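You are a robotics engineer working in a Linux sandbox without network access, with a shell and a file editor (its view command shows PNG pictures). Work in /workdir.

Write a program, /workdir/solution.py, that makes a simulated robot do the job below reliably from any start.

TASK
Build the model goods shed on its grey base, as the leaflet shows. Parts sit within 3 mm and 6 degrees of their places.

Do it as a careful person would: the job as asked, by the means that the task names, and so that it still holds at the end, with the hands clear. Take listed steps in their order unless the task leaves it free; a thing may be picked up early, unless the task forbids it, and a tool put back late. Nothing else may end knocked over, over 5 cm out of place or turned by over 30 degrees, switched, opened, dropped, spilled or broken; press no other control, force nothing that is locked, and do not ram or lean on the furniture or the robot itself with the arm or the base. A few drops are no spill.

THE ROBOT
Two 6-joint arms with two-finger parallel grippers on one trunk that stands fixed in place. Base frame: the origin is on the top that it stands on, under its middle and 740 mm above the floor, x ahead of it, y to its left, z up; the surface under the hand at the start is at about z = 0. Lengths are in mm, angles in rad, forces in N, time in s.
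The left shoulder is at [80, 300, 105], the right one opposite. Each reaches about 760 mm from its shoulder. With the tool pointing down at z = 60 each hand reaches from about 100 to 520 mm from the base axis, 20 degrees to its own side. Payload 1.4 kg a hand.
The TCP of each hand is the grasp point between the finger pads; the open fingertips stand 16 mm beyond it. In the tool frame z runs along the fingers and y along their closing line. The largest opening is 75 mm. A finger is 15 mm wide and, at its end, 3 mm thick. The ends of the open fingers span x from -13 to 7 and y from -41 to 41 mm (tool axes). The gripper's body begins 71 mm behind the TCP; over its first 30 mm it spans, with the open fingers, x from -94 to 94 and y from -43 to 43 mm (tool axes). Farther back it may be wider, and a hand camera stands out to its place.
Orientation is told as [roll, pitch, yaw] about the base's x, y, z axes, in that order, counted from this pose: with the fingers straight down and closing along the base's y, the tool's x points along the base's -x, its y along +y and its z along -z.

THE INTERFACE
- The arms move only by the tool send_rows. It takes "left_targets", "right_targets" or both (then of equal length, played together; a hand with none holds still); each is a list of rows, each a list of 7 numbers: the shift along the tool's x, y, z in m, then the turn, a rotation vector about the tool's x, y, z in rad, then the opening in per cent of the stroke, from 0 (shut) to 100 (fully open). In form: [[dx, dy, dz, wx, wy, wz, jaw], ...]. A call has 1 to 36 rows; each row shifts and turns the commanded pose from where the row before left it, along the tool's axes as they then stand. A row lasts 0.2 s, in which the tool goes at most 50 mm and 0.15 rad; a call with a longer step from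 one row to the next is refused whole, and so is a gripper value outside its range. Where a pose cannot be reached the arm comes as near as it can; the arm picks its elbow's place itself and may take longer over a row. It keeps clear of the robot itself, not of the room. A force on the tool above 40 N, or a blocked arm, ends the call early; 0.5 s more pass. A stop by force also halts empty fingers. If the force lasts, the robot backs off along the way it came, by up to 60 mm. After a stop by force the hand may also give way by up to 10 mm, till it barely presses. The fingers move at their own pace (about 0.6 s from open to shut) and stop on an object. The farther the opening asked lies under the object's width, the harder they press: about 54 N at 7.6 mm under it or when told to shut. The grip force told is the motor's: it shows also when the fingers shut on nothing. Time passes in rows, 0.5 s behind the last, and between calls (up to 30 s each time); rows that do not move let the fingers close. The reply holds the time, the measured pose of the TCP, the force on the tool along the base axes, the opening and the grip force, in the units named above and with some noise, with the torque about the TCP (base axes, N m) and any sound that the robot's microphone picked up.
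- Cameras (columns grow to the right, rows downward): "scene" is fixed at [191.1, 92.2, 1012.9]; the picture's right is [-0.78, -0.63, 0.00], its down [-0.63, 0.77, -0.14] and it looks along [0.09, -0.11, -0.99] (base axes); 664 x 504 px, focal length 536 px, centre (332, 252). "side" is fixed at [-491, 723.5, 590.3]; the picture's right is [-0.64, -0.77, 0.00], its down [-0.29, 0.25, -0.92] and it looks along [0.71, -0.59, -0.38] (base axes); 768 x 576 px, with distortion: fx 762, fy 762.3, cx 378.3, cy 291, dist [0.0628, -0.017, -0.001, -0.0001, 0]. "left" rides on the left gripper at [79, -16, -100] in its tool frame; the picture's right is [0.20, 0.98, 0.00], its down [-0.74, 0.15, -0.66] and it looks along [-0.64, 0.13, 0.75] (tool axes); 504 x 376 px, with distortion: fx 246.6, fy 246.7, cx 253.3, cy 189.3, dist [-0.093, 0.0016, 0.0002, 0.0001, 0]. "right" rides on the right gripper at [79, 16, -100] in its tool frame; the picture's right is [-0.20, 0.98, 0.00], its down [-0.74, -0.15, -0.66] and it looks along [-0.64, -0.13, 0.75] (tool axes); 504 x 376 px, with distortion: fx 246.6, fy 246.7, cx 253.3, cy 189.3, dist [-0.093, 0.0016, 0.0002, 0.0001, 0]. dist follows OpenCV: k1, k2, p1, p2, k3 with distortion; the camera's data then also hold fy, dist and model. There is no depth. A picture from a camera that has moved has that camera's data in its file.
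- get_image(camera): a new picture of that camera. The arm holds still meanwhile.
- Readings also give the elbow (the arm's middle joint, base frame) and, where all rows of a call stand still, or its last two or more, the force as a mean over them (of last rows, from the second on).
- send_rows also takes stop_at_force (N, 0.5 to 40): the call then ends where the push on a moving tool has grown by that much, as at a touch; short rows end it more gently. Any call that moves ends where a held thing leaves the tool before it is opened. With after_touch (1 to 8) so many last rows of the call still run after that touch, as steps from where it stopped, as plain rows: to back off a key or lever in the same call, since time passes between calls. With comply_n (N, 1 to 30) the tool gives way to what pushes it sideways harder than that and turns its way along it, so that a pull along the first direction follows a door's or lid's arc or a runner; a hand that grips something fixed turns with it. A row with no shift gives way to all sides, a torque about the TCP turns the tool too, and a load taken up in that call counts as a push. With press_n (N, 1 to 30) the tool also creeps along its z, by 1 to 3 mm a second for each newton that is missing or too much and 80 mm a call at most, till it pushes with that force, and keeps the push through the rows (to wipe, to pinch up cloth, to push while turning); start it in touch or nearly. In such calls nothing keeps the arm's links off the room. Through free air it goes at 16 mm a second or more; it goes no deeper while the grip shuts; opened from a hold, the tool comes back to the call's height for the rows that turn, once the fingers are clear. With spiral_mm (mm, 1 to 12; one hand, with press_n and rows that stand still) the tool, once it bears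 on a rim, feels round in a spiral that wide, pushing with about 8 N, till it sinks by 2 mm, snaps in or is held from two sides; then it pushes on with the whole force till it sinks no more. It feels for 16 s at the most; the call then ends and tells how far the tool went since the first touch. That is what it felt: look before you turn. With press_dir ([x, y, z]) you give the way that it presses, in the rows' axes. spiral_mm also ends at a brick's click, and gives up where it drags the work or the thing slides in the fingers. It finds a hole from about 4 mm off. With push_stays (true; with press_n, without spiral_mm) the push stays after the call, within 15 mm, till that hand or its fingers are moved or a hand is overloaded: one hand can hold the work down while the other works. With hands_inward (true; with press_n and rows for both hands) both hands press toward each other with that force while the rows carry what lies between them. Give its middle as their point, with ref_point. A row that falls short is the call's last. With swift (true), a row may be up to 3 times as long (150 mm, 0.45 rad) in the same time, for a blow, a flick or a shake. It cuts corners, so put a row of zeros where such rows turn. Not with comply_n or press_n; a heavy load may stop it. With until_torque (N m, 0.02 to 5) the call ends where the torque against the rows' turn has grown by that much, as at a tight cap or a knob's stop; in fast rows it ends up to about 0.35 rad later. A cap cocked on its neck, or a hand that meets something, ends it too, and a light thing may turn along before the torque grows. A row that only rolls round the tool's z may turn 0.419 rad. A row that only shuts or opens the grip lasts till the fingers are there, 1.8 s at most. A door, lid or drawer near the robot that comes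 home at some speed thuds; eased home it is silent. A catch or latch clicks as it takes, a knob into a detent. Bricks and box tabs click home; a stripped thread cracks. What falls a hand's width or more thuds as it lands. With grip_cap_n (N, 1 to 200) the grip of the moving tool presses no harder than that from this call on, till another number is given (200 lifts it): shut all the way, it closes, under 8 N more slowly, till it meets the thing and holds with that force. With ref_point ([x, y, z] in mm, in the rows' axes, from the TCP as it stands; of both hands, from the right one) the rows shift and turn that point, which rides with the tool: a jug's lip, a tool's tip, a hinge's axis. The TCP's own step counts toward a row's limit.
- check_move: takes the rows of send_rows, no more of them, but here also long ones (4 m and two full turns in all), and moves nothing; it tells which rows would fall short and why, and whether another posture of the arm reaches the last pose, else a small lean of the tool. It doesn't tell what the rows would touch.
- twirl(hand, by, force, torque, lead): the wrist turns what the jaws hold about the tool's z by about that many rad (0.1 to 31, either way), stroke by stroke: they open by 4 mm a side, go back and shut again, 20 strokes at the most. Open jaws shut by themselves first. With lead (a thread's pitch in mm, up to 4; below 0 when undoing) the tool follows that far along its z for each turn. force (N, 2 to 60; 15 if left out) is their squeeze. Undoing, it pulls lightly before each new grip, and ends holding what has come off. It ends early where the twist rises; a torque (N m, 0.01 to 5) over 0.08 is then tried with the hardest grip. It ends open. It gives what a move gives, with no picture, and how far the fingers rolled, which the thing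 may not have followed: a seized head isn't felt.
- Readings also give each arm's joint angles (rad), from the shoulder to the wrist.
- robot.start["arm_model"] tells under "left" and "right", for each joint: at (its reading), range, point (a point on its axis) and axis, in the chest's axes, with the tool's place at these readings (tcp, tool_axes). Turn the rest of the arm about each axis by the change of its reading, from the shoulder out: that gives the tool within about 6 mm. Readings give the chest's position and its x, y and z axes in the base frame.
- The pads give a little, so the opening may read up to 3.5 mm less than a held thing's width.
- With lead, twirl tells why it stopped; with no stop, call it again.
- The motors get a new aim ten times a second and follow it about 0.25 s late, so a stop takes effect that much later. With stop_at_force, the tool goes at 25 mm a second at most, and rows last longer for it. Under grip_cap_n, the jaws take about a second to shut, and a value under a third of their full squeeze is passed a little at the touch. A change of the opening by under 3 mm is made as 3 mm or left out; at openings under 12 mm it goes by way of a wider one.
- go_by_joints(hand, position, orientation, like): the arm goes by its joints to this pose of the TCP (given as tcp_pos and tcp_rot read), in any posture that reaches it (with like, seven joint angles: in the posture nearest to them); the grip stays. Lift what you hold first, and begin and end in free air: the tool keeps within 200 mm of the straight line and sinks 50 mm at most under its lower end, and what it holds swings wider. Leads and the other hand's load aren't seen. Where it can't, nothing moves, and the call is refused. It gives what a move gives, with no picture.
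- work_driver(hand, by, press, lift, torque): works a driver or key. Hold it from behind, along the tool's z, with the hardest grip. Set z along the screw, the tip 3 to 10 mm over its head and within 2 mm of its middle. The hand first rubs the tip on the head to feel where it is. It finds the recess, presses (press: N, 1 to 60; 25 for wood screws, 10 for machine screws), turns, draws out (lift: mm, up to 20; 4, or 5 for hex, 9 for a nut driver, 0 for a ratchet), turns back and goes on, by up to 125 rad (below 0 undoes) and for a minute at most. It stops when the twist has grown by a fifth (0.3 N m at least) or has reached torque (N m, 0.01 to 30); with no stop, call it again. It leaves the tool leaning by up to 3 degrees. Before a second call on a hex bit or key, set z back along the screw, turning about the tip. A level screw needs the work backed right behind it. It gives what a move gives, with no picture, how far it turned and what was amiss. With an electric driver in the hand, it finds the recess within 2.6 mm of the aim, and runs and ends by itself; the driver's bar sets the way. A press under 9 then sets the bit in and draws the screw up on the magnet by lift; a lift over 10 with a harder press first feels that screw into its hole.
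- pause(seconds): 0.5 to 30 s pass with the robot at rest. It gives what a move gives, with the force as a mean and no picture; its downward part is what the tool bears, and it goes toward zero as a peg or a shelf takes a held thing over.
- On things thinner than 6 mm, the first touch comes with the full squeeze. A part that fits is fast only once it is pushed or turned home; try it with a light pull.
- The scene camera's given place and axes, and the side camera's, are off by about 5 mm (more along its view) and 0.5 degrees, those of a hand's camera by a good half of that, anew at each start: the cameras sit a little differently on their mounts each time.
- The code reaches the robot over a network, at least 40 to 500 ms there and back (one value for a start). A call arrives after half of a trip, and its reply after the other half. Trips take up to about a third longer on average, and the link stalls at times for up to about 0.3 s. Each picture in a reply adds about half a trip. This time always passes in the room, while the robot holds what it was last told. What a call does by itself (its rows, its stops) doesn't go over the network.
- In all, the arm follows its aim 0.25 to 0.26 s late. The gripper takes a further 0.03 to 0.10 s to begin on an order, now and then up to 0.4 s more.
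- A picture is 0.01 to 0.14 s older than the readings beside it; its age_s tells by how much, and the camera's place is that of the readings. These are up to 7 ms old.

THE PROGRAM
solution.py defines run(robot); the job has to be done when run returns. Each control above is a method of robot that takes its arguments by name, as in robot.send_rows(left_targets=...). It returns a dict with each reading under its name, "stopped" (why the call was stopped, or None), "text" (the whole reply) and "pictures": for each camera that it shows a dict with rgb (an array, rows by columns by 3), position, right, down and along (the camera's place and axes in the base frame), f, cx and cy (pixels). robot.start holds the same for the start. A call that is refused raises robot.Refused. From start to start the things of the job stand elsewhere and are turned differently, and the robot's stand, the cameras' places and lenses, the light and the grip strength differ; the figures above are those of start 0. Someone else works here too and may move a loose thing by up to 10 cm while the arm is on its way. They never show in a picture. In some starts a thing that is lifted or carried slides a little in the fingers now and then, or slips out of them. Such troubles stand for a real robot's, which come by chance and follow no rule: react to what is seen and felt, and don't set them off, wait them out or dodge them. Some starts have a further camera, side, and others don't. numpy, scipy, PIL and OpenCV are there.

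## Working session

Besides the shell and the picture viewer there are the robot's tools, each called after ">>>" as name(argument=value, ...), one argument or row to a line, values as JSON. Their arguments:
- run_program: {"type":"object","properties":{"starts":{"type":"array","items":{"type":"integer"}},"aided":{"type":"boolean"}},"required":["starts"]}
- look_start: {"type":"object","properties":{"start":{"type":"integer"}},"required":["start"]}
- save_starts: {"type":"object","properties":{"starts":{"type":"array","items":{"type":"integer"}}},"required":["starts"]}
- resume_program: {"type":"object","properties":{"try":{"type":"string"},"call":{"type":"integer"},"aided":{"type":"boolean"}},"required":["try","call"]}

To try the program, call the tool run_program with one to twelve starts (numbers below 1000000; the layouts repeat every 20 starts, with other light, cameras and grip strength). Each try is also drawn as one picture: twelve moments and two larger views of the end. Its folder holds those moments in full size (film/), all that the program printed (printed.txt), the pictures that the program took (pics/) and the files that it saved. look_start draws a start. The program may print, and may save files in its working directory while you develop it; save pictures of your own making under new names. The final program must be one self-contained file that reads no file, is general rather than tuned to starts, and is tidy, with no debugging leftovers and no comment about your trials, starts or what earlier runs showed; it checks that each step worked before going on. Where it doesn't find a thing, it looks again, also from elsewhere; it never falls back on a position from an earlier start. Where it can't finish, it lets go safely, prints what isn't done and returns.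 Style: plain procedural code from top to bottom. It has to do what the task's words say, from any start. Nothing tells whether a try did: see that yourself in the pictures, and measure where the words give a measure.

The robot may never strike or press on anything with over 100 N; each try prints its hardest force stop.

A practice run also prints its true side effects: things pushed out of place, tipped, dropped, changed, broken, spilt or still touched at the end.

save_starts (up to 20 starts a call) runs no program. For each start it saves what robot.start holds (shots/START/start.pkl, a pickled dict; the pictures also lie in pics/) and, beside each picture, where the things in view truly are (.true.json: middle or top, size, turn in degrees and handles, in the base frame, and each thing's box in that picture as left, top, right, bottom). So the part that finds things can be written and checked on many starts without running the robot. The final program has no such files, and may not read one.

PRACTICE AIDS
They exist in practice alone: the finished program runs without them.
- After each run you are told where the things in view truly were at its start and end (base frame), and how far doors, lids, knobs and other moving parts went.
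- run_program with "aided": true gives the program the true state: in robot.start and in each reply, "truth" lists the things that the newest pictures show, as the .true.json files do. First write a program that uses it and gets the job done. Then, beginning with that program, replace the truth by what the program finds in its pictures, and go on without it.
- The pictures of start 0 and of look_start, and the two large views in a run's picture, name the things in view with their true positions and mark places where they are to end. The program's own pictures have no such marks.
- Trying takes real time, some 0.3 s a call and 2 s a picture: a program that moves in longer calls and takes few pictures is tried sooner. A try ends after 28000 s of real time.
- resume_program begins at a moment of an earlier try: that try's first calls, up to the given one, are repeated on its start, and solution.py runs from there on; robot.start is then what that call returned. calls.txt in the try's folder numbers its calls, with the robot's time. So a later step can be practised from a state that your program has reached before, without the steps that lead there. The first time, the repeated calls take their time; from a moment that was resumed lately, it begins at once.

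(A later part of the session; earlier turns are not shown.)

```bash
cd /workdir; cat dev/src/g_plan.py dev/src/h_find.py dev/src/h_gone.py
```

```text
# ---------------------------------------------------------------- keeping clear

def finger_balls():
    """Balls (x, y, z, radius) that fill the finger on the +y side, with its pad at y = 0."""
    heights, backs, thicknesses = np.array(FINGER_SECTIONS[::-1])[:, [0, 2, 4]].T
    balls = []
    for z in (13.5, 8, 1, -7, -16, -27, -40, -55, -72):
        radius = max(np.interp(z, heights, thicknesses) / 2, 2.0)
        front, back = 7.5 - radius, np.interp(z, heights, backs) + 0.7 * radius
        count = int((front - back) / max(8.0, 1.6 * radius)) + 2
        balls += [(x, radius, z, radius) for x in np.linspace(back, front, count)]
    return np.array(balls)


FINGER_BALLS = finger_balls()
BODY_BALLS = np.array([(x, y, -80, 22) for x in (-72, -44, -14) for y in (-25, 0, 25)]
                      + [(x, -6 - x / 8, -122 + x / 8, 10) for x in range(0, 70, 13)]
                      + [(-44, 0, -125, 32), (-44, 0, -166, 34), (85, -17, -109, 21)])
LINK_BALLS = [np.array(balls, float) for balls in (
    [(0, 0, z, 42) for z in (90, 150, 210, 264)],
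    [(-30, 0, z, 40) for z in (40, 100, 160, 220)],
    [(0, 0, WRIST, 42), (0, 0, 35, 36), (62, 0, 18, 40)])]
FIXTURES = {}


def hand_balls(hand, openings):
    fingers = np.concatenate([FINGER_BALLS + (0, opening / 2, 0, 0) for opening in openings])
    return np.concatenate([fingers, fingers * (1, -1, 1, 1), BODY_BALLS * (1, HANDS[hand], 1, 1)])


def moved_hull(planes, T):
    normals = planes[:, :3] @ T[:3, :3].T
    return np.c_[normals, planes[:, 3] - normals @ T[:3, 3]]


def hulls_of(names):
    return [moved_hull(planes, where(name)) for name in names for planes in FRAMES[name]["form"]["hulls"]]


def obstacles(hand, skip=()):
    """The planes of the convex hulls that this arm must keep clear of, apart from these things. The table comes first."""
    fixed = [hull for name, hulls in FIXTURES.items() if name != hand for hull in hulls]
    return fixed + hulls_of([name for name in scenery() if name not in ("mat", *skip)])


def gaps(centres, radii, hulls):
    """For each set of balls, the least gap to these hulls."""
    points = centres.reshape(-1, 3).T.astype(np.float32)
    least = np.full(points.shape[1], 1e3, np.float32)
    for planes in hulls:
        planes = planes.astype(np.float32)
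        least = np.minimum(least, (planes[:, :3] @ points + planes[:, 3:]).max(0))
    return (least.reshape(centres.shape[:-1]) - radii).min(-1, initial=1e3)


def arm_balls(hand, q, balls):
    """The centres, at each of these joint angles, and the radii of these balls on the tool and of those on the links."""
    *arm, tool = [where(hand + " foot") @ T for T in links(q)]
    centres = [apply(T, some[:, :3]) for T, some in zip([tool @ FRAMES[hand]["T"], *arm], [balls, *LINK_BALLS])]
    return np.concatenate(centres, -2), np.concatenate([balls, *LINK_BALLS])[:, 3]


def clearance(hand, q, openings, hulls, load=None):
    """The least gap, at each of these joint angles, between the room and the arm with its load,
    which is given as points in the tool's axes."""
    balls = hand_balls(hand, openings)
    if load is not None:
        balls = np.concatenate([np.c_[load, np.zeros(len(load))], balls])
    centres, radii = arm_balls(hand, q, balls)
    body = slice(len(balls) - len(BODY_BALLS), len(balls))
    upper_arm = centres[..., None, len(balls):len(balls) + 4, :]
    from_shoulder = length(centres[..., body, :] - where(hand + " foot")[:3, 3] - (0, 0, 10))
    own = (np.minimum(length(centres[..., body, None, :] - upper_arm).min(-1) - 50, from_shoulder - 88) - radii[body]).min(-1)
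    beyond_shoulder = np.arange(len(radii)) != len(balls)
    return np.minimum(own, gaps(centres[..., beyond_shoulder, :], radii[beyond_shoulder], hulls))


def load_of(hand):
    name = ARMS[hand]["held"]
    return apply(where(name, hand), FRAMES[name]["form"]["outline"]) if name else None


def ways_out(q):
    """Postures to pass next to this one: raised by more and more, or drawn back along the fingers."""
    back = joints_for(links(q)[3] @ at(z=-50))
    return [q - (0, lift, 0, 0, 0, 0) for lift in (0, 0.12, 0.25, 0.45)] + ([] if np.isnan(back).any() else [back])


def legs(corners):
    """About how far the hand goes from each of these postures to the next."""
    return length(np.diff(corners, axis=-2) * (330, 330, 330, 200, 200, 100)) + 1e-6


def postures_along(corners, ways):
    """The postures that lie so far along the legs between these corners."""
    sizes = legs(corners)[..., None, :]
    return corners[..., :1, :] + np.clip((ways[..., None] - np.cumsum(sizes, -1)) / sizes + 1, 0, 1) @ np.diff(corners, axis=-2)


def route(hand, goal):
    """Joint angles that lead to the goal, clear of the room but low with a load, and slowly at either end; None if none do."""
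    start, hulls, load = ARMS[hand]["q"], obstacles(hand), load_of(hand)
    openings = [max(ARMS[hand]["opening"], ARMS[hand]["jaw"])]
    ends = clearance(hand, np.array([start, goal]), openings, hulls, load)
    tries, best = np.array(list(itertools.product([start], ways_out(start), ways_out(goal), [goal]))), None
    for _ in range(12):
        total = legs(tries).sum(1)
        ways = total[:, None] * np.sin(np.linspace(0, np.pi / 2, 56)) ** 2
        q = postures_along(tries, ways)
        wanted = np.minimum(np.minimum(ends[0] + 0.25 * ways, ends[1] + 0.25 * (total[:, None] - ways)) - 2, 25)
        lack = ((wanted - clearance(hand, q, openings, hulls, load)) / (1 + np.maximum(wanted, 0) / 8)).max(1)
        heights = links(q)[3][..., 2, 3] * (load is not None)
        climb = heights.max(1) - heights[0, [0, -1]].max()
        cost = total + 2 * climb + 300 * np.maximum(lack, 0) + 1e4 * (room_in_joints(hand, tries[:, 1:3]).min(1) < -0.03)
        k = cost.argmin()
        if best is None or cost[k] < best[0]:
            best = cost[k], lack[k], climb[k], tries[k]
        if best[1] < 0.4 and best[2] < 50:
            break
        tries = np.repeat([best[3]], 24, axis=0)
        tries[:, 1:3] += RANDOM.normal(size=(24, 2, 6)) * (0.12, 0.15, 0.2, 0.2, 0.1, 0.2) * RANDOM.uniform(0.05, 1.3, (24, 2, 1))
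    say("  carry" if load is not None else "  way", ARMS[hand]["held"], ends.round(), round(best[1], 1), round(best[2]))
    marks = np.cumsum(legs(best[3]))
    slowly = np.array([way for way in (4, 12, 25, 45, 70, 100) if way < marks[-1] / 2])
    return postures_along(best[3], np.sort(np.r_[marks[:2], marks, slowly, marks[-1] - slowly])) if best[1] < 2.5 else None


def pass_through(robot, hand, goal):
    """Brings the arm to these joint angles, clear of the room; a move that ends early is planned anew."""
    for _ in range(3):
        set_aim(robot, hand)
        path = None if np.isnan(goal).any() else route(hand, goal)
        if path is not None and follow(robot, hand, path):
            return True
    return False


def park(robot, hand, heading=2.3):
    """Raises the arm and swings it out by this angle to its side, where it is out of the way."""
    parked = np.array([heading * HANDS[hand], -0.1, 1.4, 1.3, 0.0, 0.0])
    return np.abs(ARMS[hand]["q"] - parked).max() < 0.2 or pass_through(robot, hand, parked)


def travel(robot, hand, goal):
    return all(park(robot, other) for other in HANDS if other != hand) and pass_through(robot, hand, goal)


def enter_fixtures(scene_camera):
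    """The table, the arms' columns and the trunk with the pole that leans toward the fixed camera."""
    FIXTURES["table"] = [np.array([[0, 0, 1.0, -0.5]])]
    FIXTURES["trunk"] = [drum(52, (0, 110), "lead", sides=10)["planes"],
                         solid([(x + k * scene_camera[0], y + k * scene_camera[1], k * scene_camera[2])
                                for x in (-45, 45) for y in (-45, 45) for k in (0, 0.6)], "lead")["planes"]]
    FIXTURES["columns"] = [moved_hull(part["planes"], at(FOOT[0], FOOT[1] * side)) for side in HANDS.values()
                           for part in (drum(55, (0, 140), "lead", sides=10), block(70, 204, (0, 8), "lead"))]
    for hand in HANDS:
        FIXTURES[hand] = [moved_hull(drum(75, (0, 430), "lead", sides=10)["planes"], at(*foot_of(hand)[:2, 3]))]


# ---------------------------------------------------------------- finding things

WORK_AREA = np.array([(0.0, -760.0), (660.0, 760.0)])
COLOUR_DOUBT = np.array([0.7, 0.28, 0.28], np.float32)


def mismatch(tones, wanted):
    """From 0 to about 2: how unlike these tones are."""
    return 0.5 * np.log1p(np.square((tones - wanted) / COLOUR_DOUBT).sum(-1))


def pixel_grid(low, high, stride):
    """The middles of the squares of stride by stride pixels, from the low square up to the high one."""
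    return (np.stack(np.meshgrid(np.arange(low[0], high[0]), np.arange(low[1], high[1])), -1) + 0.5) * stride - 0.5


def exposed(colours, gain):
    """The tones that usual colours get in a picture with this gain for red, green and blue."""
    return tone(np.minimum((colours + 25.0) * gain - 25, 255)).astype(np.float32)


def colour_gain(rgb, choices):
    """The gain under which most pixels show their colour of one of the choices, and each choice shows."""
    def worth(gain):
        return sum(np.exp(-4 * mismatch(tone(rgb), exposed(colours, gain))).sum() ** 0.5 for colours in choices)

    best = max(np.concatenate([((rgb + 25) / (colours + 25))[::len(rgb) // 40 + 1] for colours in choices]), key=worth)
    for size in (0.06, 0.03):
        best = max([best, *best * np.exp(RANDOM.normal(0, size, (25, 1)) + RANDOM.normal(0, size / 4, (25, 3)))], key=worth)
    return best


def compare(view, names, stride):
    """The picture's tones, how badly these things explain them, how high those stand there, and the colour gain."""
    C, size = where(view["camera"]), view["size"] // stride
    directions = rays(view, pixel_grid((0, 0), size, stride).reshape(-1, 2))
    depth, _, colours, _ = cast(C, directions, names)
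    points = apply(C, directions * depth[:, None])
    rgb = cv2.resize(view["rgb"][:size[1] * stride, :size[0] * stride], size, interpolation=cv2.INTER_AREA)
    inside = np.flatnonzero(((points[:, :2] > WORK_AREA[0]) & (points[:, :2] < WORK_AREA[1])).all(1))
    some = RANDOM.choice(inside, 3000) if len(inside) else np.arange(len(points))
    choices = [colours[some]] if "mat" in names else [colours[some], np.array(PAINTS["mat"][0])]
    gain = colour_gain(rgb.reshape(-1, 3)[some], choices)
    tones = tone(rgb)
    return (tones, mismatch(tones, exposed(colours, gain).reshape(tones.shape)), points[:, 2].reshape(tones.shape[:2])), gain


def slide(view, name, compared, gain, stride, reach):
    """Slides the likeness of a thing over the picture by up to so many squares.

    Returns how much better, up to 1, it explains the picture at its best, and the shift on the table to there.
    """
    C, names = where(view["camera"]), family(name)
    outline = np.concatenate([apply(where(other), FRAMES[other]["form"]["outline"]) for other in names])
    pixels = np.clip(project(view, apply(inverse(C), outline)), -0.2 * view["size"], 1.2 * view["size"]) / stride
    low, high = pixels.min(0).astype(int) - 5, pixels.max(0).astype(int) + 7
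    grid = pixel_grid(low, high, stride)
    _, owner, colour, _ = cast(C, rays(view, grid.reshape(-1, 2)), names)
    inside = (owner >= 0).reshape(grid.shape[:2]).astype(np.float32)
    rim = cv2.dilate(inside, np.ones((11, 11))) - cv2.dilate(inside, np.ones((5, 5)))
    rows, columns = [np.arange(low[k] - reach, high[k] + reach) for k in (1, 0)]
    tones, miss, height = [image[np.ix_(rows.clip(0, len(image) - 1), columns.clip(0, image.shape[1] - 1))] for image in compared]
    shown = (height < outline[:, 2].max()) * np.outer(rows == rows.clip(0, len(compared[1]) - 1), columns == columns.clip(0, compared[1].shape[1] - 1))
    score = -(name != "leaflet") * 0.7 * cv2.matchTemplate(miss * shown, rim, cv2.TM_CCORR) / rim.sum()
    _, firsts, shade = np.unique(colour @ (1, 512, 512 ** 2) * (owner >= 0), return_index=True, return_inverse=True)
    for k in range(1, len(firsts)):
        better = (miss - mismatch(tones, exposed(colour[firsts[k]], gain))) * shown
        score += cv2.matchTemplate(better, (shade == k).reshape(inside.shape).astype(np.float32), cv2.TM_CCORR) / inside.sum()
    _, best, _, spot = cv2.minMaxLoc(score)
    middle = outline.mean(0)
    way = C[:3, :3] @ rays(view, project(view, apply(inverse(C), [middle]))[0] + (np.array(spot) - reach) * stride)
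    return best, C[:3, 3] + way * (middle[2] - C[2, 3]) / way[2] - middle


def candidates(view, name, span, area):
    """The poses, with scores and the best first, in which the picture may show a thing that stands
    upright within this area, turned by up to this angle either way."""
    frame, C, kept = FRAMES[name], where(view["camera"]), FRAMES[name]["T"]
    size = (frame["form"]["high"] - frame["form"]["low"])[:2]
    pixel = C[2, 3] / view["focal"][0]
    stride, cell = int(np.sqrt(size.prod()) / pixel / 35) + 1, 0.09 * C[2, 3] + 0.1 * size.max()
    others = [other for other in things() if other not in family(name)]
    compared, gain = compare(view, others, stride)
    taken = hulls_of(set(others) - {"mat"}) + FIXTURES["trunk"] + FIXTURES["columns"]
    cells = np.stack(np.meshgrid(*[np.linspace(a, b, int((b - a) / cell) * 2 + 3)[1::2] for a, b in area.T], 0), -1).reshape(-1, 3)
    seen = apply(inverse(C), cells)
    cells = cells[(seen[:, 2] > 0.5 * length(seen)) & (np.abs(project(view, seen) / view["size"] - 0.5) < 0.56).all(1)]

    def attempt(T, reach):
        frame["T"] = T
        score, shift = slide(view, name, compared, gain, stride, int(reach / pixel / stride) + 1)
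        T = at(*shift) @ T
        free = score > 0 and (T[:2, 3] > area[0]).all() and (T[:2, 3] < area[1]).all() and gaps(apply(T, [frame["form"]["outline"].mean(0)]), 0, taken) > 0
        return score if free else -1.0, T

    step = 30 * DEG * min(1.0, (size.min() / size.max()) ** 0.5 * 1.2)
    yaws = np.linspace(-span, span, 2 * int(2 * span / step) + 3)[1::2]
    found = [max((attempt(at(*middle, yaw), 0.75 * cell) for yaw in yaws), key=first) for middle in cells]
    found = sorted(found, key=first, reverse=True)[:4]
    for turned in (0.33 * step, 0.11 * step):
        found = [max((attempt(pose(rotation((0, 0, k * turned)) @ T[:3, :3], T[:3, 3]), 0.15 * cell) for k in (-1, 0, 1)), key=first)
                 for _, T in found]
    frame["T"] = kept
    return sorted(found, key=first, reverse=True)


def first(pair):
    return pair[0]


# ---------------------------------------------------------------- finding a thing that has been moved or has fallen

CUBE_TURNS = pose(Rotation.create_group("O").as_matrix())
GRID = 2.0
FIRST_VIEWS = {}


def clue(view, name):
    """Adds to a picture how much better than the map each paint of a missing thing explains each spot of it.
    What the fixed camera has shown from the start counts for less."""
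    stride = 1 if view["camera"] == "scene camera" else 2
    (tones, miss, height), gain = compare(view, [other for other in things() if name not in lineage(other)], stride)
    miss, better = cv2.erode(miss, np.ones((3, 3))), np.zeros((len(PAINTS), *miss.shape), np.float32)
    for paint in np.unique(skin_of(name)[:, 6]).astype(int):
        better[paint, 1:-1, 1:-1] = (miss - mismatch(tones, exposed(PAINT_COLOURS[paint, :, None, None], gain)).min(0))[1:-1, 1:-1]
    if stride == 1:
        change = cv2.blur(mismatch(tones, tone(FIRST_VIEWS["scene"]["rgb"])), (3, 3))
        better = np.minimum(better, better * (0.3 + 2 * change))
    return {**view, "pose": where(view["camera"]), "stride": stride, "better": better, "height": height}


def skin_of(name):
    """Points on a thing and all that is on it, in its own axes, with their normals and paints."""
    skins = [(where(other, name), frame["form"]["skin"]) for other, frame in FRAMES.items() if frame["form"] and name in lineage(other)]
    return np.concatenate([np.c_[apply(T, skin[:, :3]), skin[:, 3:6] @ T[:3, :3].T, skin[:, 6]] for T, skin in skins])


def support_for(view, points, paints):
    """How strongly a clue speaks for these paints at these points; 0 where they are hidden."""
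    pixels = (project(view, apply(inverse(view["pose"]), points)) + 0.5) / view["stride"]
    columns, rows = np.moveaxis(np.clip(pixels, 0, np.array(view["height"].shape[::-1]) - 1).astype(int), -1, 0)
    return view["better"][paints, rows, columns] * (view["height"][rows, columns] < points[..., 2] + 3)


def relief(name, area):
    """The points of a grid over this area, at the height of what stands there besides this thing."""
    grid = np.stack(np.meshgrid(*[np.arange(low, high, GRID) for low, high in area.T], indexing="ij"), -1)
    directions = np.c_[grid.reshape(-1, 2) / 1e5, np.full(grid.size // 2, -1.0)]
    depth = cast(at(z=1e5), directions, [other for other in scenery() if not {name, "leaflet"} & set(lineage(other))])[0]
    return np.dstack([grid, cv2.erode((1e5 - depth).reshape(grid.shape[:2]), np.ones((3, 3)))])


def likelihood(points, last, searched):
    """From 0 to 1: a thing is likeliest to be near where it was last, clear of the robot, and not where it was sought in vain."""
    chance = (gaps(points[..., None, :], 0, FIXTURES["trunk"] + FIXTURES["columns"]) > 20) / (1 + (length(points[..., :2] - last[:2]) / 250) ** 2)
    for place in searched:
        chance *= 1 - 0.4 * np.exp(-(length(points[..., :2] - place[:2]) / 30) ** 2)
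    return chance


def resting_poses(clues, name, area, last, searched):
    """The few poses, with scores and the best first, in which a thing lies in this area so that it explains the clues."""
    ground, skin = relief(name, area), RANDOM.permutation(skin_of(name))[:300]
    middle, size = skin[:, :3].mean(0), length(np.ptp(skin[:, :3], axis=0))
    leaning = np.array([1.0, 1.0, 0.0]) * (name in STEPS)
    turns = CUBE_TURNS[(CUBE_TURNS[:, 2, 2] > 0.5) | (name in STEPS)]

    def lay(poses, count):
        """Lets poses of the thing's middle down onto the ground, and scores them by so many points."""
        points = apply(poses, skin[:count, :3] - middle)
        cells = np.clip((points[..., :2] - area[0]) / GRID + 0.5, 0, np.array(ground.shape[:2]) - 1).astype(int)
        lift = (ground[cells[..., 0], cells[..., 1], 2] - points[..., 2]).max(-1)
        points[..., 2] += lift[..., None]
        poses[..., 2, 3] += lift
        normals, total = skin[:count, 3:6] @ np.swapaxes(poses[..., :3, :3], -1, -2), 0
        for view in clues:
            facing = np.maximum((normals * unit(view["pose"][:3, 3] - points)).sum(-1), 0)
            total += 4 * (facing * support_for(view, points, skin[:count, 6].astype(int))).mean(-1)
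        return total * likelihood(poses[..., :3, 3], last, searched)

    def shaken(poses, shift, angle):
        sizes = RANDOM.random((len(poses), 1)) * (RANDOM.random((len(poses), 5)) < 0.6)
        turned = Rotation.from_rotvec(RANDOM.normal(0, angle, (len(poses), 3)) * sizes[:, 2:] * (leaning + (0, 0, 1))).as_matrix()
        return pose(turned @ poses[:, :3, :3], poses[:, :3, 3] + np.c_[RANDOM.normal(0, shift, (len(poses), 2)) * sizes[:, :2], 0 * sizes[:, 0]])

    def climb(poses, widths, count):
        for width in widths:
            tries = shaken(np.repeat(poses, 24, axis=0), width * size / 8, width * 0.5).reshape(-1, 24, 4, 4)
            tries[:, 0] = poses
            scores = lay(tries, count)
            poses = tries[np.arange(len(tries)), scores.argmax(1)]
        order = np.argsort(-scores.max(1))
        return poses[order], scores.max(1)[order]

    spots = (ground + (0, 0, 5)).reshape(-1, 3)
    heat = sum(support_for(view, spots, np.unique(skin[:, 6:], axis=0).astype(int)).max(0) for view in clues)
    heat = cv2.GaussianBlur(np.maximum(heat, 1e-3).reshape(ground.shape[:2]), (0, 0), size / 8 / GRID).ravel()
    heat = (heat * likelihood(spots, last, searched)) ** 4
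    spots = RANDOM.choice(spots, 8000, p=heat / heat.sum())
    poses = shaken(at(*spots.T, RANDOM.uniform(-np.pi, np.pi, len(spots))) @ RANDOM.choice(turns, len(spots)), size / 8, 0.4)
    poses, _ = climb(poses[np.argsort(-lay(poses, 80))[:60]], (1, 1, 1, 0.7, 0.7, 0.5, 0.5), 120)
    poses, scores = climb(np.concatenate([poses[:8], poses[0] @ turns]), (0.7, 0.7, 0.5, 0.5, 0.35, 0.35, 0.2, 0.2, 0.1, 0.1), 300)
    found = []
    for score, T in zip(scores, poses @ at(*-middle)):
        if all(np.trace((inverse(other) @ T @ symmetries(name)).T).max() < 3.5 for _, other in found):
            found.append((score, T))
    return found[:4]
```

```bash
cd /workdir; cat dev/src/h_look.py dev/src/i_grasp.py
```

```text
# ---------------------------------------------------------------- looking

# How far each loose thing must be turned each way to show all its looks, in degrees.
YAW_SPANS = {"base": 180, "roof": 180, "beam": 90, "chimney": 45, "barrel": 0, "vent": 90, "pot": 0, "mat": 5, "leaflet": 10}
TWINS = {"base": 180, "roof": 180, "vent": 90}  # turned by this, they look much the same from afar
ROUGHLY, TUMBLED, UNSETTLED = spread(6, 6, 0.3, 0.05, 0.05, 4), spread(2.5, 2.5, 2.5, 5, 5, 5), spread(2, 1, 2, 1.5, 1.5, 1)
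CREEP, SLID = spread(0.15, 0.02, 0.3, 0.05, 0.2, 0.05), spread(0.5, 0, 0.5, 0, 3.5, 0)
# How a part may have moved in the fingers: down by so many mm, and tipped toward its heavier end by so many degrees.
SLIDES = [(down, 0) for down in (0, -4, 3, 7, 11, 15)] + list(itertools.product((2, 9), (8, 16, 25, 35)))


def picture(robot, camera):
    return make_view(camera + " camera", robot.get_image(camera=camera)["pictures"][camera])


def share_of(shown, names):
    """The share of the edges of these things that a fit has found; 0 if hardly any are in view."""
    counts, shares = np.array([shown.get(name, (0, 0)) for name in names], float).reshape(-1, 2).T
    return counts @ shares / counts.sum() if counts.sum() >= 14 else 0.0


def confirm(view, names):
    """Fits these things to the picture and keeps the fit if their edges show. Things that
    spoil it are left out and count as unsure from then on. Returns the things that show."""
    before = remember()
    shown = fit(view, names) if names else {}
    missed = [name for name, (count, share) in shown.items() if count >= 40 and share < 0.2]
    rest = [name for name in names if name not in missed]
    if missed and share_of(shown, rest) > 0.4:
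        recall(before)
        shown = fit(view, rest)
    if share_of(shown, rest) <= 0.4:
        recall(before)
        return []
    for name in missed:
        FRAMES[name]["sure"] = False
    return [name for name in rest if share_of(shown, [name]) > 0.4]


def spot(view, name, cov, enough):
    """Seeks a thing, with all that is on it, round its mapped pose and that of its twin. True if enough of its edges show."""
    before, results = remember(), []
    for twin in {0, TWINS.get(name, 0)}:
        FRAMES[name]["T"] = FRAMES[name]["T"] @ turn("z", twin * DEG)
        loosen(name, cov)
        fit(view, family(name))
        results.append((share_of(fit(view, family(name)), family(name)), remember()))
        recall(before)
    share, best = max(results, key=first)
    say("  share", name, round(share, 2))
    if share > enough:
        recall(best)
        for other in family(name):
            FRAMES[other]["sure"] = True
    return share > enough


def check_grip(view, hand, room):
    """Fits the held part where it has been in the fingers or, if that is clearly better and
    shows in the picture, where it may have slid to, with this much room below it."""
    held, grip, before = ARMS[hand]["held"], hand + " grip", remember()
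    down, results = np.r_[-where(grip)[2, :3] * (1, 0, 1), 0, 0, 0], [(0.3, before)]

    def outline(seen_from):
        return apply(where(held, seen_from), FRAMES[held]["form"]["outline"])

    unmoved, lever = project(view, outline(view["camera"])), np.cross(outline(grip).mean(0) - (0, 0, 8), down[:3])[1]
    for slid, tipped in SLIDES:
        if slid > room + 2 or tipped and (abs(lever) < 10 or max(map(first, results[:7])) > 0.5):
            continue
        FRAMES[grip]["T"] = FRAMES[grip]["T"] @ nudge(slid * down) @ at(z=8) @ turn("y", np.sign(lever) * tipped * DEG) @ at(z=-8)
        loosen(grip, SLID + 6 * np.outer(down, down) if slid else CREEP)
        fit(view, [held])
        if not slid:
            results.append((agreement(view, held), remember()))
        else:
            shows = length(project(view, outline(view["camera"])) - unmoved).mean() > 2.2
            results.append((shows * agreement(view, held) - max(0.05, 0.22 * (1 - results[1][0])), remember()))
        recall(before)
    recall(max(results, key=first)[1])
    say("  NOTE slid" if max(results, key=first)[0] > max(results[1][0], 0.3) else "  grip shares", np.array([r[0] for r in results[1:]]), six(offset(before[1][grip]["T"], FRAMES[grip]["T"])))


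def look(robot, hand, name=None, may_hide=False, room=20.0):
    """Takes a picture and corrects the map by it. True unless it fails to show this thing where it is mapped."""
    view, held = picture(robot, hand), ARMS[hand]["held"]
    if held:
        check_grip(view, hand, room)
    shown = confirm(view, [other for other in scenery() if FRAMES[other]["sure"]])
    if not name or FRAMES[name]["sure"] and set(shown) & set(family(name)):
        return True
    if may_hide and len(expected_edges(view, family(name))["index"]) < 40:
        return True
    FRAMES[name]["sure"] = False
    if FRAMES[name]["parent"] or held or lean_of(where(name)) > 4 * DEG:
        return spot(view, name, 0.05 * ROUGHLY if FRAMES[name]["parent"] or held else 0.2 * TUMBLED, 0.45)
    return spot(view, name, ROUGHLY, 0.65)


def viewpoint(points, names, earlier):
    """A hand and joint angles from which its camera has these points, and many edges of these things,
    in view, from another side than in these earlier camera poses."""
    middle, size = points.mean(0), length(np.ptp(points, axis=0))
    count, best = 600, []
    for hand in HANDS:
        tilt, aside = RANDOM.normal(-5, 15, count) * DEG, RANDOM.normal(0, 8, count) * DEG
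        farther = 1 + 0.8 * RANDOM.random(count) ** 2
        T = turn("z", RANDOM.uniform(-np.pi, np.pi, count)) @ turn("x", aside) @ turn("y", tilt) @ DOWN
        sight = unit(RANDOM.normal((0, -0.33, 1), (0.12, 0.06, 0), (count, 3))) * ((150 + 0.35 * size) * farther)[:, None]
        T[:, :3, 3] = middle - apply(T @ FRAMES[hand + " camera"]["T"], sight[:, None])[:, 0]
        q = joints_at(hand, T)
        usable = np.flatnonzero(room_in_joints(hand, q) > 0.05)
        if not len(usable):
            continue
        margin = 15 + 2 * min(doubt(hand)[2], 12)
        usable = usable[clearance(hand, q[usable], [STROKE], obstacles(hand), load_of(hand)) > margin]
        cost = 3 * farther + np.abs(tilt) + np.abs(aside) + 0.15 * length(np.nan_to_num(q) - ARMS[hand]["q"])
        for C in earlier:
            sides = unit((T @ FRAMES[hand + " camera"]["T"])[:, :3, 3] - middle)
            cost += 3 * np.exp(-np.square(length(sides - unit(C[:3, 3] - middle)) / 0.7))
        for k in usable[np.argsort(cost[usable])[:12]]:
            put("lookout", T[k] @ FRAMES[hand + " camera"]["T"], np.zeros((6, 6)))
            edges = np.bincount(expected_edges({**FIRST_VIEWS[hand], "camera": "lookout"}, names)["index"], minlength=len(names))
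            best.append((cost[k] - 3 * np.log(edges + 5).mean(), hand, q[k]))
    return min(best, key=first)[1:] if best else None


def face(robot, name, earlier, margin=0.0, besides=()):
    """Brings a hand's camera before a thing, with this margin round it and these other things in view. Returns the hand, or None."""
    points = apply(where(name), FRAMES[name]["form"]["outline"])
    chosen = viewpoint(np.concatenate([points - (margin, margin, 0), points + (margin, margin, 0)]), [*family(name), *besides], earlier)
    if chosen:
        ARMS[chosen[0]]["jaw"] = STROKE
    return chosen[0] if chosen and travel(robot, *chosen) else None


def inspect(robot, name):
    """Looks at a thing from near by, and if need be from elsewhere. True if it is where it is mapped."""
    earlier = []
    for _ in range(2):
        hand = face(robot, name, earlier)
        if hand and look(robot, hand, name):
            return True
        earlier += [where(hand + " camera")] if hand else []
    return False


def gauge(robot, name, support):
    """Measures anew, from two sides or more, how a part sits on its support."""
    loosen(name, UNSETTLED)
    earlier = []
    for count in range(5):
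        hand = face(robot, name, earlier, 10, [support])
        if hand and look(robot, hand, name, may_hide=True):
            earlier.append(where(hand + " camera"))
        say("  gauged", name, hand, hand and where(hand + " camera", "base")[:3, 3].round(), six(offset(nearest_seat(name), where(name, support))), doubt(name, support)[:3])
        if len(earlier) > 1 and (doubt(name, support)[:3] < 0.25 + 0.12 * count).all():
            break


def seek(view, name, area, shunned=(1e4, 1e4)):
    """Maps an upright thing where the fixed camera's picture shows it best, away from the shunned spot. True if it shows."""
    put(name, at(*area.mean(0)), ROUGHLY, None, FORMS[kind_of(name)])
    found = [T for score, T in candidates(view, name, YAW_SPANS[name] * DEG, area) if score > 0 and length(T[:2, 3] - shunned) > 15]
    if found:
        FRAMES[name]["T"] = found[0]
        confirm(view, [name])
        loosen(name, ROUGHLY)
    FRAMES[name]["absent"] = not found
    return bool(found)


def round_the_mat():
    return np.clip(where("mat")[:2, 3] + [(-500, -400), (300, 400)], *WORK_AREA)


def fixed_view(robot, heading):
    for hand in HANDS:
        park(robot, hand, heading)
    return picture(robot, "scene")


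def overview(robot, ahead=None):
    """The fixed camera's picture with the arms parked. What they hide is filled in from a picture with the arms ahead."""
    ahead, view = ahead or fixed_view(robot, 0.0), fixed_view(robot, 2.3)
    hidden = np.zeros(view["rgb"].shape[:2], np.uint8)
    for hand, arm in ARMS.items():
        centres, radii = arm_balls(hand, arm["q"], hand_balls(hand, [STROKE]))
        seen = apply(inverse(where(view["camera"])), centres)
        for pixel, radius in zip(project(view, seen), (radii + 15) * view["focal"][0] / seen[:, 2]):
            cv2.circle(hidden, pixel.astype(int).tolist(), int(radius), 1, -1)
    return {**view, "rgb": np.where(hidden[..., None], ahead["rgb"], view["rgb"])}


def judge(views, name, poses):
    """Fits a thing to these pictures from each of these poses and keeps the best fit, if it shows well in two of them."""
    before, results = remember(), [(0.0, None)]
    for T in poses:
        put(name, T, TUMBLED if name in STEPS else ROUGHLY)
        shares = [share_of(fit(view, family(name)), family(name)) for view in 2 * views][len(views):]
        say("  judged", T[:3, 3], T[:3, 2], np.array(shares), np.array([agreement(view, name) for view in views]))
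        if sorted(shares)[-2] > 0.55:
            results.append((sum(agreement(view, name) for view in views), remember()))
        recall(before)
    if len(results) > 1:
        recall(max(results, key=first)[1])
        FRAMES[name]["sure"] = True
    return len(results) > 1


def locate(robot, name):
    """Makes sure where a thing is. If it is not where it is mapped, looks again and again, from
    other sides, at the place where the pictures so far make it likeliest to be."""
    absent = FRAMES[name]["absent"]
    if not absent and inspect(robot, name):
        return True
    last, area, views, searched = where(name), round_the_mat(), [], []
    for other in family(name):
        FRAMES[other]["sure"] &= name not in STEPS
    view = overview(robot)
    if name in LOOSE and not absent and seek(view, name, area, last[:2, 3]) and inspect(robot, name):
        return True
    put(name, last, TUMBLED)
    FRAMES[name]["absent"] = True
    clues = [clue(view, name)]
    for count in range(12):
        found = resting_poses(clues, name, area, last[:3, 3], searched)
        say("  found", name, [(round(float(score), 2), T[:3, 3].round(), T[:3, 2]) for score, T in found])
        FRAMES[name].update(T=found[0][1], absent=False)
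        if len(views) > 1 and judge(views[-3:], name, [T for score, T in found if score > 0.6 * found[0][0]] + [last]):
            return True
        if views:
            searched.append(apply(where(name), skin_of(name)[:, :3]).mean(0))
        if found[0][0] < 0.1:
            FRAMES[name]["T"] = at(*np.clip(last[:2, 3] + RANDOM.normal(0, 25 * count, 2), *area))
        hand = face(robot, name, [view["pose"] for view in clues[1:]], 0 if views and found[0][0] > 0.5 else 50)
        FRAMES[name]["absent"] = True
        if hand:
            view = picture(robot, hand)
            confirm(view, [other for other in scenery() if FRAMES[other]["sure"]])
            clues.append(clue(view, name))
            views.append({**view, "camera": f"lookout {len(views) % 3}"})
            put(views[-1]["camera"], np.eye(4), np.zeros((6, 6)), view["camera"])
            hang(views[-1]["camera"], None)
    FRAMES[name].update(T=last, absent=absent)
    return False


def enter_kit():
    """The mat with the two racks on it, and the parts that stand in those."""
    put("mat", np.eye(4), ROUGHLY, None, FORMS["mat"])
    for rack, place in (("post rack", at(-98, -225)), ("wall rack", at(-53, 225))):
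        put(rack, place, spread(2, 2, 0.3, 0.05, 0.05, 0.7), "mat", FORMS[rack])
    for name, (rack, place) in RACKED.items():
        put(name, place, spread(0.4, 0.4, 0.1, 0.3, 0.2, 0.6), rack, FORMS[kind_of(name)])


def beside_the_mat():
    """Hulls for other people's work on either side of the mat: low things, tall things and leaflets."""
    parts = [(360, block(340, 800, (0, 35), "lead")), (405, block(340, 800, (0, 110), "lead")),
             (450, plate([(155, 0), (310, 270), (410, 0)], 800, "lead"))]
    return [moved_hull(part["planes"], where("mat") @ at(y=side * (gap + 400))) for gap, part in parts for side in (-1, 1)]


def survey(robot):
    """Maps the work area from the fixed camera; returns whether the kit is there."""
    pictures = robot.start["pictures"]
    enter_arms(robot.start)
    enter_fixtures(pictures["scene"]["position"])
    put("scene camera", camera_pose(pictures["scene"]), np.zeros((6, 6)))
    FIXTURES["unknown"] = [box((150, 900), (-900, 900), (0, 100), "lead")["planes"]]
    for hand in HANDS:
        FIRST_VIEWS[hand] = make_view(hand + " camera", pictures[hand])
        confirm(FIRST_VIEWS[hand], [f"{hand} finger {side}" for side in FINGERS])
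        set_aim(robot, hand)
    view = FIRST_VIEWS["scene"] = overview(robot, make_view("scene camera", pictures["scene"]))
    enter_kit()
    if not seek(view, "mat", WORK_AREA + [(200, 300), (-200, -300)]):
        return False
    seek(view, "leaflet", where("mat")[:2, 3] + [(60, -150), (220, 150)])
    FIXTURES["unknown"] = beside_the_mat()
    for name in LOOSE:
        seek(view, name, round_the_mat())
    return True


# ---------------------------------------------------------------- choosing a grasp

# Where the pads may press each kind of part: the point, the turn that takes the part's y axis to
# their closing line, the part's width there, and how far beyond the TCP that point may lie.
ON_Y, ON_X, ON_MINUS_Y = turn("z", np.array([0, 90, 180]) * DEG)
PANEL_EDGES = [((0, 0, z), ON_X, 58.8, (12, 15, 18)) for z in (30, 45)]
PANEL_HOLDS = [((x, 0, z), ON_Y, 5.5, (0, 8)) for x in (-8, 0, 8) for z in (44, 48, 53)] + PANEL_EDGES
GABLE_HOLDS = ([((x, 0, z), ON_Y, 5.5, (0,)) for x in (-8, 0, 8) for z in (42, 54, 66)]
               + [((0, 0, z), ON_X, 70.8, (12, 15, 18)) for z in (35, 55)])
HOLDS = {
    "post": [((0, 0, 57), ON_Y, 16, (0, 9, 12)), ((0, 0, 45), ON_Y, 16, (9, 12))],
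    "plain": PANEL_HOLDS, "window": PANEL_HOLDS, "gable": GABLE_HOLDS, "partition": GABLE_HOLDS,
    "door": [((x, 0, z), ON_Y, width, depths) for x in (-8, 0, 8) for z, width, depths in ((45, 11.4, (0, 8)), (55, 5.5, (9,)))] + PANEL_EDGES,
    "beam": [((x, 0, 7.5), way, width, (9.5, 11.5, 13.5)) for x in (-68, -42, -32, -24, -17, 17, 24, 32, 42, 68)
             for way, width in ((ON_Y, 10), (turn("x", 90 * DEG), 15))],
    "roof": [((50, 0, 46), ON_MINUS_Y, 27.8, (5, 8)), ((-47, 0, 46), ON_Y, 21.8, (6.5, 9)),
             *[((x, 0, 46), ON_MINUS_Y if x > 0 else ON_Y, 12, (9, 11)) for x in (-25, -10, 10, 25)],
             *[((x, 46 * side, 8.6), turn("x", 55 * side * DEG) @ way, 4, (8,))
               for x in (-35, 0, 35) for side in (-1, 1) for way in (ON_Y, ON_MINUS_Y)]],
    "chimney": [((0, 0, 36), ON_Y, 21.8, (-8, 0, 7, 10))],
    "vent": [((0, 0, 23), way, width, (0, 4, 9, 12)) for way, width in ((ON_Y, 17), (ON_X, 24.8))],
    "barrel": [((x, 0, 22), ON_Y, 21.4, (0, 5, 9)) for x in (-2.5, 0, 2.5)],
    "pot": [((0, 0, 19), ON_Y, 13.3, (3, 6, 9)), ((0, 0, 14), ON_Y, 13.3, (11, 13))],
}
# A fallen part is laid down flat for a new grasp, but these two are let go leaning by so many degrees, so far
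# above the table, and then tip upright.
TIPS = {"beam": (27, 9), "roof": (40, 3)}
PAD = np.array([(x, 0, z) for x in np.linspace(-4, 7, 6) for z in np.linspace(-12, 13, 18)])
JAW_ROOM = 15.0  # by how much the fingers open wider than the part
SETBACKS = {hand: [] for hand in HANDS}  # poses of each hand in which it has failed to take or set a part


def grasps(name):
    """The poses of the TCP on a part in which a hand touches it with the pads alone, the part's
    width at each, and how firm each is: the more of the pads it covers, the firmer."""
    found, form = [], FRAMES[name]["form"]
    tilts = turn("y", np.arange(-180, 180, 10) * DEG) @ DOWN
    for point, way, width, depths in HOLDS[kind_of(name)]:
        balls = np.concatenate([hand_balls(hand, [width + 2]) for hand in HANDS])
        for depth in depths:
            poses = at(*point) @ way @ tilts @ at(z=-depth)
            poses = poses[gaps(apply(poses, balls[:, :3]), balls[:, 3], form["pieces"]) > 0]
            covered = (gaps(apply(poses, PAD)[:, :, None], 0, form["hulls"]) < 0).mean(1) ** 0.5
            found += [(T, width, share * (1 - length(point[:2]) / 300)) for T, share in zip(poses, covered)]
    poses, widths, firmness = map(np.array, zip(*found))
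    return poses, widths, firmness / firmness.max()


def headroom(name, T, grasp):
    """How far the hand must rise from this grasp to be clear above the part in pose T."""
    top = apply(T, FRAMES[name]["form"]["outline"])[..., 2].max(-1)
    return top + 28 - (T @ grasp)[..., 2, 3]


def ease(hand, name, T, poses, widths, entry=None):
    """From 0 to 1, for each turn of the part that looks the same and each grasp: how well the hand
    takes the part from pose T or, given the depth of its seat, sets it there."""
    poses = symmetries(name)[:, None] @ poses
    worth, tools, hulls = np.zeros(poses.shape[:2]), T @ poses, obstacles(hand, [name])
    middle = apply(T, FRAMES[name]["form"]["outline"]).mean(0) + (0, 0, (entry or 0) + 5)
    downward = (tools[..., 2, 2] < 0.05) & (np.abs(tools[..., 2, 0]) < 0.92) & (np.abs(tools[..., 2, 1]) < (2 if name in TIPS else 0.45))
    for width in np.unique(widths):
        some = np.nonzero(downward & (widths == width))
        heights = (np.full(len(some[0]), entry + 10) if entry else headroom(name, T, poses[some]))[:, None] * (0, 0.2, 0.5, 1)
        q = joints_at(hand, at(z=heights, yaw=0 * heights) @ tools[some][:, None])
        openings = width, min(width + JAW_ROOM, STROKE)
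        clear = np.interp(room_in_joints(hand, q).min(-1), (0.01, 0.02, 0.05, 0.1), (0, 0.45, 0.7, 1))
        clear[clear > 0] *= np.interp(clearance(hand, q[clear > 0, 0], openings, hulls[:1]), (-2.5, -1, 1, 5), (0, 0.4, 0.75, 1))
        clear[clear > 0] *= np.interp(clearance(hand, q[clear > 0], openings, hulls[1:]).min(1), (-7, -1, 1, 3, 8), (0, 0.03, 0.3, 0.65, 1))
        upright = np.exp(-(np.arcsin(-tools[some][:, 2, 0]) - 5 * DEG) ** 2)
        sight = np.linspace((tools[some] @ FRAMES[hand + " camera"]["T"])[:, :3, 3], middle, 14, axis=1)[:, :-2]
        seen = np.interp(gaps(sight, 0, hulls), (-3, 3), (0.65, 1)) if entry else 1
        worth[some] = clear * upright * seen
    for failed in SETBACKS[hand]:
        unlike = np.square((tools - failed)[..., :3, :] / (0.6, 0.6, 0.6, 40)).sum((-1, -2))
        worth *= 1 - 0.7 * np.exp(-unlike)
    return worth


def spare_places(name):
    """Places (support, pose on it, depth) where a part can be put down for a new grasp: free places
    in its rack, and free spots on the table, where it stands up or, if it has fallen over, lies."""
    form, hulls = FRAMES[name]["form"], obstacles(None, family(name))[1:]
    places = [(rack, place, 10) for other, (rack, place) in RACKED.items()
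              if name in RACKED and rack == RACKED[name][0] and (other == name or FRAMES[other]["parent"] == "base")
              and FRAMES[other]["form"]["high"][0] >= form["high"][0]]
    filling = np.concatenate([form["outline"], (form["outline"] + form["outline"].mean(0)) / 2])
    for lean, height in [(0, 0)] + [TIPS.get(name, (90, 0))] * int(lean_of(where(name)) > 30 * DEG):
        spots = RANDOM.uniform(*np.clip(round_the_mat(), (130, -900), (500, 900)), (3000, 2))
        poses = at(*spots.T, yaw=RANDOM.uniform(-np.pi, np.pi, len(spots))) @ turn("x", RANDOM.choice((-lean, lean), len(spots)) * DEG)
        poses[:, 2, 3] = height - apply(poses[0], form["outline"])[:, 2].min()
        free, count = gaps(apply(poses, filling), 0, hulls), 40 if lean else 5 + 50 // len(symmetries(name))
        places += [(None, poses[k], 8) for k in np.argsort(-np.minimum(free, 25), kind="stable")[:count] if free[k] > 8]
    return places


def pose_of(place):
    return where(place[0]) @ place[1] if place[0] else place[1]


def steadiness(name, place):
    """Less than 1 where a wall would stand free on its edge."""
    return 0.5 if name in RACK_SLOTS and not place[0] and lean_of(place[1]) < 45 * DEG else 1.0


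def plan_move(name, goal):
    """The best next move of a part toward its goal: the hand, the grasp, the part's width there and the
    place to bring it to, which is a spare one if no grasp serves both for taking it and for the goal."""
    poses, widths, firmness = grasps(name)

    def eases(T, entry=None):
        return np.array([ease(hand, name, T, poses, widths, entry) for hand in HANDS])

    def link(start, end):
        """How well each hand and grasp serves for a move, given its ease at either end."""
        return start.max(1) * end.max(1) * firmness

    def through(start, stop):
        """The worth of the whole way to the goal by a stop."""
        return link(start, stop["in"]).max() * stop["share"] * stop["onward"]

    here, stops = eases(where(name)), [{"place": goal, "in": eases(pose_of(goal), goal[2]), "share": 1.0, "onward": 1.0}]
    wanted = 0.22 * (here * firmness).max() * (stops[0]["in"] * firmness).max()
    for place in [] if through(here, stops[0]) >= wanted else spare_places(name):
        out = eases(pose_of(place))
        stops.append({"place": place, "in": eases(pose_of(place), place[2]), "out": out,
                      "share": 0.5 * steadiness(name, place), "onward": through(out, stops[0])})
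        if through(here, stops[-1]) > 1.4 * wanted:
            break
    for stop in stops[1:]:
        stop["onward"] = max(through(stop["out"], other) for other in stops)
    stop = max(stops, key=lambda stop: through(here, stop))
    side, k = np.unravel_index(link(here, stop["in"]).argmax(), (len(HANDS), len(poses)))
    before, after = symmetries(name)[[here[side, :, k].argmax(), stop["in"][side, :, k].argmax()]]
    support, T, entry = stop["place"]
    move = list(HANDS)[side], before @ poses[k], widths[k], (support, T @ after @ inverse(before), entry)
    say("STEP", name, move[0], round(through(here, stop), 2), "tilt", round(np.arcsin(-(where(name) @ move[1])[2, 0]) / DEG), move[1][:3, 3], move[2], round(firmness[k], 2), move[3][0], move[3][1][:3, 3], round(lean_of(T) / DEG))
    return move if through(here, stop) > 0 else None


def spare_place(hand, name):
    """The best place to put down the part that this hand holds."""
    grasp, width = where(hand, name)[None], np.array([ARMS[hand]["width"]])
    worths = [(worth * steadiness(name, place), (place[0], place[1] @ turned, place[2])) for place in spare_places(name)
              for worth, turned in zip(ease(hand, name, pose_of(place), grasp, width, place[2])[:, 0], symmetries(name))]
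    return max(worths, key=first)[1]
```

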